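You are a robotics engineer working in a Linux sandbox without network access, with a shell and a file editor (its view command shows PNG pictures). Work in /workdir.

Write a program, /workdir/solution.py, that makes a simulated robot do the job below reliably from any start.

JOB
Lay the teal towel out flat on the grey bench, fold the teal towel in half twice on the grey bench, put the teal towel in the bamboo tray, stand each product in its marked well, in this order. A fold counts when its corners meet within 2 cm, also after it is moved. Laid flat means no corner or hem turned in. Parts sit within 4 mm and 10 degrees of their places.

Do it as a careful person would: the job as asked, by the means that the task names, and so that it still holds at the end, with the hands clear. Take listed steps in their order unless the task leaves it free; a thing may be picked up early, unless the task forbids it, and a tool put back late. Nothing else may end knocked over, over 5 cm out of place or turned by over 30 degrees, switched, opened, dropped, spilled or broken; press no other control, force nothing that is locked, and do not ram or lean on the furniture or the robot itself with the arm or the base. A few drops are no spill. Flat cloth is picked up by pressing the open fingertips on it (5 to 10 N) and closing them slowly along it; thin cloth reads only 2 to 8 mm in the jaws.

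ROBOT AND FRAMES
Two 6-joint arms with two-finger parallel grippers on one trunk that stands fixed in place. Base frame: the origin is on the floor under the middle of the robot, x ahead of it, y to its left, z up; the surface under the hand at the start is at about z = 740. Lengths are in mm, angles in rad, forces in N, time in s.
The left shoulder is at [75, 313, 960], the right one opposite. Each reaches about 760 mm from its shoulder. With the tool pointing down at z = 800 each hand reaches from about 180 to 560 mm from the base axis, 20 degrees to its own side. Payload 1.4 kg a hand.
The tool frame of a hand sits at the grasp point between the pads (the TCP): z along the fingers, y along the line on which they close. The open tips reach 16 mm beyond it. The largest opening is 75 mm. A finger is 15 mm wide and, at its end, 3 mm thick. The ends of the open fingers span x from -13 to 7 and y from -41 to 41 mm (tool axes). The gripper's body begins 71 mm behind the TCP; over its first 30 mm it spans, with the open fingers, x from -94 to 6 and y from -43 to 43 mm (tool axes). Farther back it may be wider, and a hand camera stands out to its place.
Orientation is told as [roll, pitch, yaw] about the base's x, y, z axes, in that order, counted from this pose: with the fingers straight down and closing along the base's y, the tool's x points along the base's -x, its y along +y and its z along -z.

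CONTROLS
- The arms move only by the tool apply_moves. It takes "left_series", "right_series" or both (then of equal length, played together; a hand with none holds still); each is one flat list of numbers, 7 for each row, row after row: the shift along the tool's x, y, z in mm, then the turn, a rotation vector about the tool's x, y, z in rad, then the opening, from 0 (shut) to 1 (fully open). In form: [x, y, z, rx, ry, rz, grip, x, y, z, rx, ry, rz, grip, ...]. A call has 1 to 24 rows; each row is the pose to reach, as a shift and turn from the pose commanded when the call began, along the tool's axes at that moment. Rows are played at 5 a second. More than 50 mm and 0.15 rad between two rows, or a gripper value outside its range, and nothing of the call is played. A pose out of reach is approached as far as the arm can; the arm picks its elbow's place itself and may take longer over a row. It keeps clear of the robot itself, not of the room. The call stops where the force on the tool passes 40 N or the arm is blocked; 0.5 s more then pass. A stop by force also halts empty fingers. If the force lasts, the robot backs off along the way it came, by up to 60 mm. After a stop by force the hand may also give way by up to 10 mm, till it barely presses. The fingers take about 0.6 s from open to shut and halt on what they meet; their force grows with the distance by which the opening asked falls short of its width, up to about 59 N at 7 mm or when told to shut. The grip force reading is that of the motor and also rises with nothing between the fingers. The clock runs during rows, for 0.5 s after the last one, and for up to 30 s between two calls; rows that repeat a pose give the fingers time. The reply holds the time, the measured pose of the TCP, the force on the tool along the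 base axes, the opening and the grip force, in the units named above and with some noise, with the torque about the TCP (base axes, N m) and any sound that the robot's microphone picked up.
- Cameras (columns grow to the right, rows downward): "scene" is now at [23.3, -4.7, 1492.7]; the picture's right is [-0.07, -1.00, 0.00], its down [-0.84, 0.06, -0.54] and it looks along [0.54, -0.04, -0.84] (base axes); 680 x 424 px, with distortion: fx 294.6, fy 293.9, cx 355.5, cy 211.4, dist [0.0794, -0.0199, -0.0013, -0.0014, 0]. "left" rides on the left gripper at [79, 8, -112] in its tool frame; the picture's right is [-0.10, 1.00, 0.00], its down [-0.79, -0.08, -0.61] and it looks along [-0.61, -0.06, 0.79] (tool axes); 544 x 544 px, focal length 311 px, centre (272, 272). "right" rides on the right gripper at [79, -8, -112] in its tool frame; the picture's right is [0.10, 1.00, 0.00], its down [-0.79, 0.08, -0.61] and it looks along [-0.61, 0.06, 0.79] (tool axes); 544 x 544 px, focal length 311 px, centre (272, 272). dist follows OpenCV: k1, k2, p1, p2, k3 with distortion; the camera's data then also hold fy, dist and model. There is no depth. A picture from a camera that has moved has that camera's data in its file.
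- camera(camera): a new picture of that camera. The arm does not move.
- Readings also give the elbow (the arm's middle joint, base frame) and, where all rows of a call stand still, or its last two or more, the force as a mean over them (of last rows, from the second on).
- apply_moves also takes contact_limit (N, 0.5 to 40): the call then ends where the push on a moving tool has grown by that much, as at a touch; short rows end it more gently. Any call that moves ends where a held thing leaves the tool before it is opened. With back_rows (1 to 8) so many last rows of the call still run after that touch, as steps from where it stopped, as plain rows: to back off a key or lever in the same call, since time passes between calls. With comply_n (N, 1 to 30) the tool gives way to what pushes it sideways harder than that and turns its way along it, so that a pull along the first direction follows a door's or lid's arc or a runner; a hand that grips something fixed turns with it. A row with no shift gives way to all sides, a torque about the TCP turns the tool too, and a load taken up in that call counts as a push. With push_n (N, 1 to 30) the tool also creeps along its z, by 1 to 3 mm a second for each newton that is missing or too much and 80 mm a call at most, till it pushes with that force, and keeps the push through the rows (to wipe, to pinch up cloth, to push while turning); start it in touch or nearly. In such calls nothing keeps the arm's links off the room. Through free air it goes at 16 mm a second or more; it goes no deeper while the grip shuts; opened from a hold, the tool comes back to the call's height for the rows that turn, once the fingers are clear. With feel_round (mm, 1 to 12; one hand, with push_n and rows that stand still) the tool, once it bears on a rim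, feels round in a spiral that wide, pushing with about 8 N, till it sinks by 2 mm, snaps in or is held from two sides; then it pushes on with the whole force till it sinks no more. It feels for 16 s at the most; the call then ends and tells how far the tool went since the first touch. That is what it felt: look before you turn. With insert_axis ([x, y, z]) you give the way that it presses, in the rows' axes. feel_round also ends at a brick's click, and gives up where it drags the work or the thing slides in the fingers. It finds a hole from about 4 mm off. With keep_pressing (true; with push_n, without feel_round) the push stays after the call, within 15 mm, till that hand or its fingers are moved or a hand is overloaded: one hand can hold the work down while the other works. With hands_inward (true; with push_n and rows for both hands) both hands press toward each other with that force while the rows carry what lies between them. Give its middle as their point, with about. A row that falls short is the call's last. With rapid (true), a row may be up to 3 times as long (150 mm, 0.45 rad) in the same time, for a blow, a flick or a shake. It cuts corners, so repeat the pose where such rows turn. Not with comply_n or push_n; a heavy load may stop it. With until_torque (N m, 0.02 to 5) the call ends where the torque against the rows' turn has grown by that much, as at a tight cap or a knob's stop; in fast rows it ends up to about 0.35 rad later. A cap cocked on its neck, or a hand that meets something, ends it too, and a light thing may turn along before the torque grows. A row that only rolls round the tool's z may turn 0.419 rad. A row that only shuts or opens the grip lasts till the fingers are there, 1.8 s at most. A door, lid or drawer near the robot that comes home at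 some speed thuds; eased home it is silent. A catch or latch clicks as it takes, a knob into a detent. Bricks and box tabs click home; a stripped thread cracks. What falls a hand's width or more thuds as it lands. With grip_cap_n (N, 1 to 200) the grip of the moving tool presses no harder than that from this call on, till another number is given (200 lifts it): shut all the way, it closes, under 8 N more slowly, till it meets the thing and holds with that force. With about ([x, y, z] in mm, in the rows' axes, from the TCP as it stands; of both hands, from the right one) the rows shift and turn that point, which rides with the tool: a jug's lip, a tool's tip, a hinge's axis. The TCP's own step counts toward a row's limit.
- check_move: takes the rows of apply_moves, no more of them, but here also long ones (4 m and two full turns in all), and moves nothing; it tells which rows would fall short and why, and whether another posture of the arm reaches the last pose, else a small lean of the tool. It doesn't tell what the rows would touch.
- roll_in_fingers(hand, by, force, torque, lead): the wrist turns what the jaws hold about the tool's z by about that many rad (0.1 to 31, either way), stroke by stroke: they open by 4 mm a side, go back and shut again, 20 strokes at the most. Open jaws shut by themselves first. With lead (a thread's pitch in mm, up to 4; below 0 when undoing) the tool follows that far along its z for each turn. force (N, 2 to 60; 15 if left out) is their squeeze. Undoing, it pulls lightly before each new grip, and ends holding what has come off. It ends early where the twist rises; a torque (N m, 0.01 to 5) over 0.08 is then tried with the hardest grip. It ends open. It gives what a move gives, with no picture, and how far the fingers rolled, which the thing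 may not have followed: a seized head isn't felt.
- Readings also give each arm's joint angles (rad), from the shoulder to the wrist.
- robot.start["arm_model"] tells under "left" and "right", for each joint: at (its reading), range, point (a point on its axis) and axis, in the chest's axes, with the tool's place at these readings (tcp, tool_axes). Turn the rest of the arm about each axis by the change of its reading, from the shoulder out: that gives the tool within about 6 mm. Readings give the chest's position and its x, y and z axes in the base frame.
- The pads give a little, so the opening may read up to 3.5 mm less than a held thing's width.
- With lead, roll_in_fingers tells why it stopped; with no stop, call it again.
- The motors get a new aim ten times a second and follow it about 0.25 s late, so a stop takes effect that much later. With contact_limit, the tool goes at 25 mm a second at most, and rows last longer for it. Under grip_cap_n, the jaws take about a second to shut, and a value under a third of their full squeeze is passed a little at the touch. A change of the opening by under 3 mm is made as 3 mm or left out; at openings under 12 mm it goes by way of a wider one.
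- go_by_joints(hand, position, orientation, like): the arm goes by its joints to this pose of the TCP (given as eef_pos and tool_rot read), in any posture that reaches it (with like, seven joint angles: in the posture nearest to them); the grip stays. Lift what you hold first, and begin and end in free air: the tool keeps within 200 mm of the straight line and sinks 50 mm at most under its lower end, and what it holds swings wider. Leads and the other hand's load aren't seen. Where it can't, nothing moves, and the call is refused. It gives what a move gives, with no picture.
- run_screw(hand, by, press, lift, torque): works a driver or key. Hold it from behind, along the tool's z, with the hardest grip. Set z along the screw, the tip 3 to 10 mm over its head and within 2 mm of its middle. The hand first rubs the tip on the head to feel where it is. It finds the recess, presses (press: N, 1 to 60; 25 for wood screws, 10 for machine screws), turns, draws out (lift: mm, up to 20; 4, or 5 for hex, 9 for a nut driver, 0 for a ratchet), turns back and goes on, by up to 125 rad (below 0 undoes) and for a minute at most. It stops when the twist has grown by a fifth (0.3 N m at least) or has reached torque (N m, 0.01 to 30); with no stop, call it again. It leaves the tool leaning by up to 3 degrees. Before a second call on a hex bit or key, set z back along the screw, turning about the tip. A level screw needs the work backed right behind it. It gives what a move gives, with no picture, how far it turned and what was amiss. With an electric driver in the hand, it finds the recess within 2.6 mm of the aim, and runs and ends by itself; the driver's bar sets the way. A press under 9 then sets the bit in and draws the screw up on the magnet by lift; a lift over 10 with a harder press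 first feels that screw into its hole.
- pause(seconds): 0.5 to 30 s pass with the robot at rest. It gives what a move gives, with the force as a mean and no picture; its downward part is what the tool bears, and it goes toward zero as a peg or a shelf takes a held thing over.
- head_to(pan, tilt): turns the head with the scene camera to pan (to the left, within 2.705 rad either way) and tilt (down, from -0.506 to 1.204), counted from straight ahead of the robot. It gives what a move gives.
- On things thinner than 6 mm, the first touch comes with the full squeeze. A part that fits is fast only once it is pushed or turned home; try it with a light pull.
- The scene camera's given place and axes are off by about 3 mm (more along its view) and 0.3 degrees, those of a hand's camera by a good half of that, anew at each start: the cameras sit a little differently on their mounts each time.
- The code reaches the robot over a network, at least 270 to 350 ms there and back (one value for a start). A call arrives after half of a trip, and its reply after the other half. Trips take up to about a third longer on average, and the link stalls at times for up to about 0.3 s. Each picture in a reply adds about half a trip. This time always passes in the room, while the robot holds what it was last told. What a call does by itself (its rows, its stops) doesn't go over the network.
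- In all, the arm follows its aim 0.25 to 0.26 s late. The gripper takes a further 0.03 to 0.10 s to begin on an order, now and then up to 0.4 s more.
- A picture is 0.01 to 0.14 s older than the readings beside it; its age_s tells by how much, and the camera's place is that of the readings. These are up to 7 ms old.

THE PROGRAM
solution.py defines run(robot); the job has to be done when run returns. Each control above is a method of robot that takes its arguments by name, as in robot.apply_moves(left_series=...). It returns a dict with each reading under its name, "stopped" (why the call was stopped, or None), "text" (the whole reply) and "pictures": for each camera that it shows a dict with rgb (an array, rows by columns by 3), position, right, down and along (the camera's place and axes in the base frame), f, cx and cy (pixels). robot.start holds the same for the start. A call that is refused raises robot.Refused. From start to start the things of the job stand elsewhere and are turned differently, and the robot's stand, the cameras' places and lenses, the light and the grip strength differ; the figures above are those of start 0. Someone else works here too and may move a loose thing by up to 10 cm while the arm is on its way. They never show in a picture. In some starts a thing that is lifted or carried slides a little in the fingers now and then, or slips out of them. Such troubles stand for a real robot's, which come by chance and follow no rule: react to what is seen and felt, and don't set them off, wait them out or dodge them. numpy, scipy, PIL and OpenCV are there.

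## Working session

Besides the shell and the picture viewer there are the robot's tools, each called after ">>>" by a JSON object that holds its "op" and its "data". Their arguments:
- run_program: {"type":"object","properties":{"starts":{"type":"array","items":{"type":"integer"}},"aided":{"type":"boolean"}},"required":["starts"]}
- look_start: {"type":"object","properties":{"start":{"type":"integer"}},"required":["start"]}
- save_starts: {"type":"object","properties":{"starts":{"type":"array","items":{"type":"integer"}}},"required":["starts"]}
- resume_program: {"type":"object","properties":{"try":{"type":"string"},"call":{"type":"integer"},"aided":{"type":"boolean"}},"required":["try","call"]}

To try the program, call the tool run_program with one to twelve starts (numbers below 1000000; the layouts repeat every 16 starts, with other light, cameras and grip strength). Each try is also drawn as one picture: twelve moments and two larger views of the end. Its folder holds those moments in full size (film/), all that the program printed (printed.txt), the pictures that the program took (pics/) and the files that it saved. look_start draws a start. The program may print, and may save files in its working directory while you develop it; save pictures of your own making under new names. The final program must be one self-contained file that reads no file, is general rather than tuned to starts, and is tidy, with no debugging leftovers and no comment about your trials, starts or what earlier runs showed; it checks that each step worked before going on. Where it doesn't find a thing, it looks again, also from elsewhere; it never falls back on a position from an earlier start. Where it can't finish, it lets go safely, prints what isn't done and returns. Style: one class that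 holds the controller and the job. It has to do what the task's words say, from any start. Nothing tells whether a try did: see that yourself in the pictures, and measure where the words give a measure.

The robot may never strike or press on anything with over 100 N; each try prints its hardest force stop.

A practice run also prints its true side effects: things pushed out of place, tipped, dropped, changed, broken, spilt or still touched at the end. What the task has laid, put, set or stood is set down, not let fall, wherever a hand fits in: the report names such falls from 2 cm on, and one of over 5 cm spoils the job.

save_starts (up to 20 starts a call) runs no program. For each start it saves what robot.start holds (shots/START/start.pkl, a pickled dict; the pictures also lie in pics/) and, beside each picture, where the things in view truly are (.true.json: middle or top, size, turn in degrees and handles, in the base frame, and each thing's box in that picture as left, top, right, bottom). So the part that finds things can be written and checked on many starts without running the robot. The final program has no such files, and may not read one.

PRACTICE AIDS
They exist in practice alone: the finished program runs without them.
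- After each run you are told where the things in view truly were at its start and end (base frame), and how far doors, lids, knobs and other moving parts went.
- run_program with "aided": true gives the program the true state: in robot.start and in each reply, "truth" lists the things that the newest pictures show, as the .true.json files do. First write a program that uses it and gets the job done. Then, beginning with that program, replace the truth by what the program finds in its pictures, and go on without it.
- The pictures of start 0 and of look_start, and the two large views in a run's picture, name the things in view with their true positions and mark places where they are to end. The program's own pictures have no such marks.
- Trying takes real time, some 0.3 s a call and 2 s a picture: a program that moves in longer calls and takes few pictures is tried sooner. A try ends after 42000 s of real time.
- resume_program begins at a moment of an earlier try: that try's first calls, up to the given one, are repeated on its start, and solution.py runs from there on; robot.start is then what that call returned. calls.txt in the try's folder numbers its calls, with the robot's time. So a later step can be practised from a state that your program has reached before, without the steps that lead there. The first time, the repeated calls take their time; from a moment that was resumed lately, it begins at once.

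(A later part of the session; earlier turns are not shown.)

```bash
cd /workdir && wc -l src/*.py && cat src/a_head.py src/h_job.py
```

```text
   337 src/a_head.py
   169 src/b_arm.py
   294 src/c_see.py
   110 src/d_towel.py
   142 src/d_wares.py
   507 src/e_cloth.py
    65 src/f_wares.py
   225 src/g_place.py
   166 src/h_job.py
  2015 total
"""Lay the towel flat, fold it twice, put it in the tray and stand the products in the caddy.

Lengths are in mm and angles in degrees, unless a name or comment says otherwise. A pose is a pair
(position, rotation matrix) in the base frame. The job thinks in true poses: the arms' joint offsets
are measured with the cameras first, and every command and reading is corrected for them.
"""
from contextlib import suppress
from functools import cache
from itertools import permutations, product

import cv2
import numpy as np
from scipy.ndimage import gaussian_filter1d, minimum_filter1d
from scipy.spatial.transform import Rotation

HANDS = ("left", "right")
SIDE = {"left": 1, "right": -1}
UP = np.array([0.0, 0.0, 1.0])
TOOL_DOWN = np.diag([-1.0, 1.0, -1.0])
TIP = 16.0          # the fingertips reach this far beyond the TCP
OPEN = 75.0
BENCH = 740.0
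CLOTH = 745.0       # the top of one layer of towel
SAFE = 912.0        # from this height a hand and what it holds pass over the tallest product
DECK = (155, 865)   # the robot's own deck ends at this x and this z
NEAREST = 243.0     # the least x at which the fingers can pinch
TOWEL = 315.0
TRAY_FLOOR = 745.0
CADDY_TOP = 760.0
WELL_FLOOR = 747.0
WOOD = np.array([0.80, 0.56, 0.31])  # colours are relative to the bench's grey

# Balls (x, y, z, radius) in the tool frame that cover the camera, the wrist and the gripper's body.
BALLS = np.array([[92, 0, -115, 20], [-44, 0, -166, 42], [-44, 0, -110, 42],
                  [-5, 28, -80, 18], [-5, -28, -80, 18], [-85, 28, -80, 18], [-85, -28, -80, 18]])

# By the number of layers: where a corner is pinched (along and across), the opening, the fingers' roll, how much
# that grows as they close, their least tilt, and the least gap that shows all the layers to be in the jaws.
PINCHES = {1: (19, 16, 42, 5, 0, -30, 0), 2: (17, 21, 56, 10, 20, 35, 4.2), 4: (12, 76, 60, 14, 20, 0, 5.3)}
# By the number of layers and the hand: how far short of the near corner the hand lets go, how far inwards, and how
# far the arm is to yield as it presses the flap down. The first fold is laid a little askew, as the outer layer
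# loses that much on its longer way round the second.
FOLDS = {1: {"right": (32, -9, -5), "left": (45, 5, -5)}, 2: {"right": (33, 1, 4), "left": (33, -15, 8)}}
NEAT = 18.5         # corners that look no farther apart than this meet within 2 cm
ATTEMPTS = 14
PATIENCE = 5000     # s; after this time a towel that is folded less neatly goes into the tray as it is

SPINS = range(-180, 180, 20)  # the grasps that are considered for a product
TILTS = (0, 10, 20, 30, 35, 40, 45, 50, 55, 60)
ANY_TILTS = range(-130, 131, 10)
TIGHT = -10         # the least clearance of a grasp that is tried
NUDGES = ((0, 0), (-1.2, 0), (1.5, 0), (0, 0), (-3, 0), (3, 0), (0, 1.5), (0, -1.5))  # ahead and aside, try by try
GRIP = 30           # N
# The hand camera's views of things near the left arm and far from it: distance, yaw, tilt and roll.
NEAR_VIEWS = [(260, 70, 20, 0), (260, 0, 20, 0), (260, -70, 20, 0)]
FAR_VIEWS = [(280, -60, 20, 30), (340, 0, 35, 0), (280, 60, 20, -30)]

# Each product's radius and height, the radius of its cap and the cap's colour.
SHAPES = {
    "cleanser": (16, 88, 11.2, (1.15, 1.10, 1.05)),
    "toner": (14, 80, 9.8, (1.15, 0.60, 0.80)),
    "serum": (12, 66, 8.4, (1.00, 0.48, 0.16)),
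    "mask": (21, 42, 20.7, (0.42, 0.90, 0.58)),
    "cream": (18, 40, 17.7, (0.60, 0.38, 0.80)),
    "eye gel": (9.5, 56, 6.6, (0.33, 0.53, 0.85)),
}

# Each product's well in the caddy's frame (x, y, radius) and the colour of the well's label.
WELLS = {
    "cleanser": (-64, 38.3, 17.2, (1.12, 1.06, 1.00)),
    "toner": (0, 38.3, 15.2, (0.95, 0.42, 0.52)),
    "serum": (64, 38.3, 13.2, (0.95, 0.40, 0.12)),
    "mask": (-64, -23.9, 22.2, (0.35, 0.75, 0.45)),
    "cream": (0, -23.9, 19.2, (0.60, 0.37, 0.72)),
    "eye gel": (64, -23.9, 10.7, (0.30, 0.45, 0.75)),
}


# ------------------------------------------------------------------ geometry

def heading(angle):
    return np.array([np.cos(np.radians(angle)), np.sin(np.radians(angle)), 0.0])


def bearing(v):
    return np.degrees(np.arctan2(v[1], v[0]))


def unit(v):
    return v / np.maximum(np.linalg.norm(v, axis=-1, keepdims=True), 1e-9)


def at_height(p, z):
    return np.array([p[0], p[1], z], float)


def turn(vector):
    return Rotation.from_rotvec(vector).as_matrix()


def rotvec(R):
    return Rotation.from_matrix(R).as_rotvec()


def halfway(R, S):
    return turn(rotvec(S @ R.T) / 2) @ R


def swing(a, b):
    """The least rotation that takes the direction a to b."""
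    return turn(unit(np.cross(a, b)) * np.arccos(np.clip(unit(a) @ unit(b), -1, 1)))


def wrapped(angle):
    return (angle + 180) % 360 - 180


def squared(angle):
    """The angle from the nearest of the base's axes."""
    return (angle + 45) % 90 - 45


def overall(clearances):
    """The least clearance along the last axis; where several are tight, their shortfalls add up."""
    return np.maximum(clearances.min(-1), 4) - (4 - clearances).clip(0).sum(-1)


def facing(yaw=0.0, tilt=0.0, roll=0.0):
    """A tool orientation. With a positive tilt the fingers point towards yaw, away from the camera."""
    return Rotation.from_euler("ZYX", [yaw, -tilt, roll], degrees=True).as_matrix() @ TOOL_DOWN


def leaning(R, towards, angle):
    """R with the fingers swung by angle towards a bearing."""
    return turn(np.radians(angle) * heading(towards - 90)) @ R


def by_tips(p, R):
    """The pose that puts the middle of the fingertips at p."""
    return np.asarray(p, float) - TIP * R[:, 2], R


def in_base(tool, held):
    """A product's pose in the base frame, from the tool's pose and its own in the tool's frame."""
    p, R = tool
    return np.r_[p + R @ held[:3], R @ held[3:]]


def in_tool(tool, pose):
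    p, R = tool
    return np.r_[(pose[:3] - p) @ R, pose[3:] @ R]


def arm_base(hand):
    return np.array([60.0, 300.0 * SIDE[hand], 960.0])


def arm_joints(hand, p, R):
    """A point on each joint's axis, the axes, the share of each of the arm's ten errors (six offsets and
    four gains) in each joint's angle, and the angle that is left to the nearest joint limit."""
    base = arm_base(hand)
    wrist = p - 166.5 * R[:, 2] - 44.3 * R[:, 0]
    out = heading(bearing(wrist - base))
    across = np.cross(UP, out)
    pitch = np.arctan2(R[:, 2] @ out, R[2, 2]) % (2 * np.pi)
    link = out * np.sin(pitch) + UP * np.cos(pitch)
    shoulder, knuckle = base + 20 * out, wrist - 73.8 * link
    span = knuckle - shoulder
    bend = np.arccos(np.clip((span @ span - 264 ** 2 - 252.2 ** 2) / (2 * 264 * 252.2), -1, 1))
    lift = np.arctan2(span @ out, span[2]) - np.arctan2(252.2 * np.sin(bend), 264 + 252.2 * np.cos(bend))
    elbow = shoulder + 264 * (out * np.sin(lift) + UP * np.cos(lift))
    normal = np.cross(across, link)
    roll = np.arctan2(R[:, 0] @ np.cross(R[:, 2], normal), R[:, 0] @ normal)
    spare = min(1.536 - abs(pitch - lift - bend - 0.24), 2.06 - abs(roll), 2.8 - bend,
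                (510 - np.linalg.norm(span)) / 150)
    gains = np.eye(6, 4) * [np.arctan2(out[1], out[0]), lift - 0.6, bend - 1.5, pitch - lift - bend - 0.8]
    return (np.array([base, shoulder, elbow, knuckle, wrist, wrist]),
            np.array([UP, across, across, across, -normal, R[:, 2]]), np.c_[np.eye(6), gains], np.degrees(spare))


def wrist_balls(hand, p, R):
    """Balls (x, y, z, radius) that cover the hand, the wrist with its motors, and the forearm."""
    pivots, axes, _, _ = arm_joints(hand, p, R)
    forearm = [[*(pivots[3] + share * (pivots[2] - pivots[3])), 40] for share in (0.3, 0.55, 0.8)]
    motors = [[*(pivots[4] + 72 * axes[4]), 40], [*pivots[3], 45]]
    return np.r_[np.c_[BALLS[:, :3] @ R.T + p, BALLS[:, 3]], motors, forearm]


def hand_balls(opening):
    """Balls (x, y, z, radius) in the tool frame that cover the hand closely; the fingers' ends come first."""
    fingers = [(x, side * (opening / 2 + y), z, 2) for z, thick, back in
               ((15, 2, -7), (0, 6, -22), (-16, 11, -40), (-32, 17, -59), (-50, 25, -80), (-70, 25, -80))
               for side in (-1, 1) for x in (5, back / 2, back) for y in (1, thick)]
    body = [(x, y, z, 12) for x in (-6, -44, -82) for y in (-31, -10, 10, 31) for z in (-83, -105)]
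    return np.r_[fingers, body, [(x, 0, -108, 12) for x in (15, 35, 55)], BALLS[:3]]


def project(view, points):
    """Pixels of points; points behind the camera land far outside the picture."""
    x, y, z = np.moveaxis((np.asarray(points, float) - view["eye"]) @ view["axes"], -1, 0)
    x, y = (np.where(z > 10, v / np.maximum(z, 10), 9).clip(-2, 2) for v in (x, y))
    k1, k2, p1, p2 = view["dist"][:4]
    r = x * x + y * y
    s = 1 + k1 * r + k2 * r * np.minimum(r, 2.5)
    return np.stack([x * s + 2 * p1 * x * y + p2 * (r + 2 * x * x),
                     y * s + 2 * p2 * x * y + p1 * (r + 2 * y * y)], -1) * view["focal"] + view["centre"]


def locate(view, pixels, z):
    """The points at height z that show at these pixels."""
    aim = (np.asarray(pixels, float) - view["centre"]) / view["focal"]
    ray = aim.copy()
    for _ in range(8):
        points = view["eye"] + 100 * np.concatenate([ray, np.ones_like(ray[..., :1])], -1) @ view["axes"].T
        ray += aim - (project(view, points) - view["centre"]) / view["focal"]
    rays = points - view["eye"]
    return view["eye"] + rays * ((z - view["eye"][2]) / np.minimum(rays[..., 2], -1e-6))[..., None]


def sample(image, pixels, outside=0):
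    """Image values at an array of pixels with two leading dimensions."""
    return cv2.remap(image, pixels.astype("f4"), None, cv2.INTER_LINEAR, borderValue=(outside,) * 3)


def relative(pose, points):
    """Points of the base frame in a thing's own frame."""
    return placed((0, 0, -pose[2]), points - at_height(pose, 0))


def ground(x0, x1, y0, y1, z, step):
    """A level grid of points: its columns run along x and its rows along y."""
    x, y = np.meshgrid(np.arange(x0, x1, step), np.arange(y0, y1, step))
    return np.dstack([x, y, np.full(x.shape, z)]).astype(float)


def corner_axes(quad, index):
    """Square axes that point out of a quadrangle at a corner, along the side that leads there and the next one."""
    diagonal = bearing(unit(quad[index] - quad[[index - 1, index - 3]]).sum(0))
    return np.array([heading(diagonal + 45), heading(diagonal - 45), UP])


def placed(pose, points):
    """Points of a thing's own frame in the base frame; its pose is (x, y, yaw)."""
    return np.asarray(points, float) @ turn(np.radians(pose[2]) * UP).T + at_height(pose, 0)


# ------------------------------------------------------------------ edge models
# An edge model is a list of (candidates, normal, contrast, coarse). Of the candidate points the one that lies
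# outermost in a picture makes the edge; contrast weighs the colour step that is met going along the normal.

def box_edges(half, profile, contrast, spacing, margin, coarse=True, centre=(0, 0), sides=(0, 90, 180, 270)):
    edges = []
    for angle in sides:
        normal, along = heading(angle), heading(angle + 90)
        reach, length = abs(normal[:2] @ half), abs(along[:2] @ half) - margin
        for t in np.linspace(-length, length, max(3, int(2 * length / spacing))):
            points = [at_height(centre, z) + (reach + out) * normal + t * along for out, z in profile]
            edges.append(((points * 3)[:3], normal, contrast, coarse))
    return edges


def caddy_edges():
    edges = box_edges((100, 65), [(0, BENCH), (0, CADDY_TOP)], (-0.6, 0, 1), 8, 6)
    for x, y, radius, colour in WELLS.values():
        for normal in map(heading, range(0, 360, 12)):
            edges.append(([(x, y, CADDY_TOP) + radius * normal] * 3, normal, (1, 0.7, 0.3), False))
        edges += box_edges((25.2, 5.8), [(0, CADDY_TOP)], unit(WOOD - colour), 6, 3, False, (x, label_row(y)))
    return edges


def label_row(well_y):
    return 13.8 if well_y > 0 else -54.9


def product_model(name):
    """A product as seen from the side, with x across, y towards the camera and z along its axis from its middle:
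    points on its edges, the edges' directions, the end face that each needs in view, and points in its cap."""
    radius, height, cap, _ = SHAPES[name]
    top = height / 2
    edges = [((side * (radius if z < top - 21 else cap), 0, z), UP, 0)
             for side in (-1, 1) for z in np.r_[np.linspace(5 - top, top - 24, 5), top - 13, top - 5]]
    for angle in range(15, 360, 30):
        edges.append((cap * heading(angle) + top * UP, heading(angle + 90), angle > 180))
    for angle in range(30, 360, 60):
        edges.append(((radius - 0.7) * heading(angle) - top * UP, heading(angle + 90), -(angle > 180)))
    inside = [(x * cap, y * cap, top + z) for x, y, z in ((0, 0.3, -2), (-0.6, 0, -4), (0.6, 0, -4), (0, 1, -8))]
    return *(np.array(column, float) for column in zip(*edges)), np.array(inside)


def product_outline(name, pose, eye):
    """Points on a product's exact outline as seen from the eye, the outline's normals there, and each point's
    part: 0 for the sides, 1 for the foot and 2 for the cap's end."""
    radius, height, cap, _ = SHAPES[name]
    axis = unit(pose[3:])
    across = unit(np.cross(eye - pose[:3], axis))
    towards = np.cross(axis, across)
    z = np.r_[3:height - 24:2, height - 11:height - 1:2][:, None]
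    r = np.where(z < height - 24, radius, cap)
    sine = (r / ((eye - pose[:3]) @ towards)).clip(0, 1)
    normals = [sine * towards + side * np.sqrt(1 - sine ** 2) * across for side in (-1, 1)]
    points = [pose[:3] + (z - height / 2) * axis + r * normal for normal in normals]
    angles = np.radians(np.arange(4, 360, 8))[:, None]
    out = np.cos(angles) * across + np.sin(angles) * towards
    for end, r, rounding in ((-axis, radius, 2.0), (axis, cap, 0.8)):
        rim = pose[:3] + (height / 2 - rounding) * end + (r - rounding) * out
        outermost = ((eye - rim) * out).sum(1) * ((eye - rim) @ end) < 0
        normal = unit(np.cross(np.cross(axis, out), eye - rim))
        normal *= np.sign((normal * (out + end)).sum(1, keepdims=True))
        points.append((rim + rounding * normal)[outermost])
        normals.append(normal[outermost])
    return np.concatenate(points), np.concatenate(normals), np.repeat([0, 0, 1, 2], list(map(len, points)))


def underside(name, poses):
    """The height of a product's lowest point."""
    x, y, z = unit(poses[..., 3:]).T
    return poses[..., 2] - SHAPES[name][1] / 2 * abs(z) - SHAPES[name][0] * np.hypot(x, y)


def righted(pose):
    """A product's pose, made upright if it nearly is."""
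    return np.r_[pose[:3], UP] if pose[5] > 0.99 else pose


def chroma(rgb):
    log = np.log(np.asarray(rgb, "f4") + 0.06)
    return log - log.mean(-1, keepdims=True)


EDGES = {name: [np.array(column) for column in zip(*edges)] for name, edges in {
    "bench": box_edges((425, 596), [(0, BENCH)], (-0.3, -0.3, -0.3), 12, 15),
    "tray": box_edges((120, 120), [(0, BENCH), (0, BENCH + 20), (-2, BENCH + 22)], (-0.6, 0, 1), 8, 16),
    "caddy": caddy_edges(),
}.items()}
FURNITURE = list(EDGES)
SMOOTHING = {hand: leaning(leaning(facing(-60 * side), -90 * side, 10), 0, -8) for hand, side in SIDE.items()}


    # -------------------------------------------------------------- the job

    def folded(self, view, layers):
        """The towel's corners, if its outline is that of a towel that lies in so many layers; else None."""
        quad, sides, area = self.towel_quad(view, layers)
        self.robot.tw(layers, quad, sides, area)
        wanted, slack = ((152, 152, 305, 305), 50) if layers == 2 else ((153,) * 4, 42)
        return quad if 0.88 < area * layers < 1.16 and abs(np.sort(sides) - wanted).max() < slack else None

    def peek(self, quad, index, layers, floor=BENCH):
        """Look straight down on a corner of the folded towel. Gives how far apart its layers' corners lie, the top
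        layer's corner and the view."""
        quad = quad * (1, 1, 0) + (floor + 5 + 3 * layers) * UP
        out = bearing(quad[index] - arm_base("right"))
        poses = [self.viewpoint("right", quad[index], 180, yaw - out, -10) for yaw in (0, -45, 90, 45, -90)]
        self.travel({"right": max(poses, key=lambda pose: min(self.room("right", *pose), 6))}, opening=OPEN)
        view = self.look("right")
        corners = self.layer_corners(view, quad, index)
        if corners is None:
            self.robot.gap(index, quad[0, 2], 999)
            return np.inf, quad[index], view
        spread = np.linalg.norm(corners[:, None] - corners, axis=2).max()
        self.robot.gap(index, quad[0, 2], spread * (1 - 0.04 * layers), 2 * np.linalg.norm(quad[index] - quad[index - 1]) - spread - (TOWEL - 23))
        return spread * (1 - 0.04 * layers), corners[-1], view  # the layers' thickness makes them look farther apart

    def fold_twice(self, quad, limit):
        """Fold the flat towel, turn the strip so that it points ahead, and fold it again, while all goes well."""
        self.fold(quad, 1)
        view = self.overlook()
        strip, wooden = self.folded(view, 2), self.wooden(view)
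        if strip is None:
            return
        if any(self.peek(strip, index, 2)[0] > limit + 3 for index in (3, 0)):
            return self.unfold(strip, 2)
        goal = np.array([354, self.lane - 55, strip[0, 2]])
        pivot = max((goal + (5, y, 0) for y in range(68, 35, -4)),  # where the strip has room to turn
                    key=lambda point: np.linalg.norm(wooden - point, axis=1).min(initial=188))
        for tries in range(5):
            ahead = strip[1] + strip[2] - strip[0] - strip[3]
            crosswise = np.linalg.norm(ahead) < 1.5 * TOWEL
            angle = -bearing(ahead) - 90 * crosswise
            if abs(angle) > 8 + 3 * tries or np.linalg.norm(strip.mean(0) - goal) > 20 + 3 * tries:
                self.slide(strip.mean(0) + UP, goal, angle, pivot if crosswise else None)
            else:
                self.fold(strip, 2)
            strip = self.folded(self.overlook(), 2)
            if strip is None:
                return

    def tidy(self, limit):
        """Stroke the twice folded towel if its loose corners need it, and open it again if they don't meet then.
        Tells whether they do."""
        for enough in (17, np.inf):
            stack = self.folded(self.overlook(), 4)
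            if stack is None:
                return False
            gap, _, view = self.peek(stack, 3, 4)
            # A flap that overhangs hides the lowest corner, but it makes the stack longer.
            hidden = 2 * np.linalg.norm(stack[3] - stack[2]) - 1.2 * gap - (TOWEL - 17)
            gap = np.inf if self.flap_on_top(view, stack, 3) else max(gap, hidden)
            if not enough < gap < 45:
                break
            self.stroke_stack(stack)
        if gap > limit:
            self.unfold(stack, 4)
        return gap <= limit

    def find_stack(self, loose):
        """The corners of the twice folded towel, the one that lies towards a bearing third; None if it isn't one."""
        stack = self.folded(self.survey(["tray"]), 4)
        return None if stack is None else np.roll(stack, 2 - (stack @ heading(loose)).argmax(), 0)

    def push_stack(self, stack, to, home):
        """Push the stack along the tray. If the tray goes along, draw it back home by its rim. Gives the stack."""
        self.sweep_tray(stack, to)
        stack = self.find_stack(45 + home[2])
        aside, dragged, _ = relative(home, at_height(self.tray_frame(), 0))
        if stack is None or not (abs(aside) < 15 < dragged < 90):
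            return stack
        self.robot.p('BACK', dragged)
        self.sweep_tray(stack, -98 - dragged)
        return self.find_stack(45 + home[2])

    def even_out(self, stack, limit):
        """Push the stack in the tray till all its layers have come to the wall. Gives how far apart its corners lie
        then. If that is over the limit, the towel is spread out again."""
        home, to, needed = self.tray_frame(), -29, np.inf
        for _ in range(4):
            stack = self.push_stack(stack, to, home)
            if stack is None:
                return np.inf
            gap, top, view = self.peek(stack, 2, 4, TRAY_FLOOR)
            self.fit([view], ["tray"], (14, 8, 5, 3))
            short = 105 - relative(self.tray_frame(), top)[1]
            # The lowest corner is hidden if the top layer passes the rim, or if it lags and makes the stack longer.
            lag = np.linalg.norm(stack[2] - stack[1]) - 147
            self.robot.p('WALL', 105 - short, lag)
            gap, before, needed = max(gap, 3 - short, 1.3 * lag), needed, max(short, lag)
            if needed < 5.5 or short < -6 or needed > before - 1 and gap <= limit:
                break
            if short < 30:  # a stack that hardly moved gets the same push again
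                to = min(to + needed, -10)
        if gap > limit:
            self.spread((at_height(stack[2], TRAY_FLOOR + 20), bearing(stack[0] - stack[2]), 10), stacked=True)
        return gap

    def stow(self, limit):
        """Turn the stack's second crease to the tray, and put the stack in. Gives how far apart its corners lie
        there, infinitely far if it didn't get there."""
        loose = 135  # the bearing of the loose corners from the stack's middle
        slides = 0
        for _ in range(7):
            stack = self.find_stack(loose)
            if stack is None:
                break
            middle, (x, y, yaw) = at_height(stack.mean(0), BENCH + 17), self.tray_frame()
            if abs(relative((x, y, yaw), stack)[:, :2]).max() < 124:
                return self.even_out(stack, limit)
            if abs(middle[1] - self.lane) > 130:
                break
            beside = x - (self.lane - y) * np.tan(np.radians(yaw))
            goal = np.array([np.clip(beside, 330, 430), self.lane, middle[2]])
            loose = 45 + 0.7 * yaw
            angle = wrapped(loose - 45 - bearing(stack[1] + stack[2] - stack[0] - stack[3]))
            if abs(angle) > 10 + 3 * slides or np.linalg.norm(middle - goal) > 25 + 6 * slides:
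                slides += 1
                self.slide(middle, goal, angle)
            else:
                self.put_in_tray(stack)
        return np.inf

    def do_towel(self):
        """Lay the towel flat, fold it twice and put it in the tray; where that goes wrong, open it and begin anew.
        Tells whether its corners meet."""
        for attempt in range(ATTEMPTS):
            limit = NEAT if attempt < ATTEMPTS - 2 and self.reading["clock"] < PATIENCE else 2 * NEAT
            self.lane = self.find_lane(self.survey(["tray"]))
            self.fold_twice(self.lay_flat(), limit)
            gap = self.stow(limit) if self.tidy(limit) else np.inf
            if gap <= limit:
                return gap <= NEAT
            self.robot.again()
        raise Unfinished("the towel isn't folded and in the tray")

    def stop_safely(self):
        """Set down what the hands hold, and take them away."""
        if self.taken_at is not None:
            self.set_down(self.taken_at)
        self.lay_down([{hand: (at_height(self.tips(hand), CLOTH + 10), self.aim(hand)[1])
                        for hand in HANDS if self.holds(hand)}])

    def run(self):
        left_to_do = ["fold the towel and put it in the tray", "stand the products in their wells"]
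        try:
            self.calibrate()
            neat = self.do_towel()
            left_to_do[:1] = [] if neat else ["make the towel's corners meet within 2 cm"]
            self.stand_products()
            left_to_do.pop()
            self.park()
        except (Unfinished, self.robot.Refused) as trouble:
            print("Stopped:", trouble)
            with suppress(self.robot.Refused):
                self.stop_safely()
        print("Not done: " + "; ".join(left_to_do) if left_to_do else "Done.")
```

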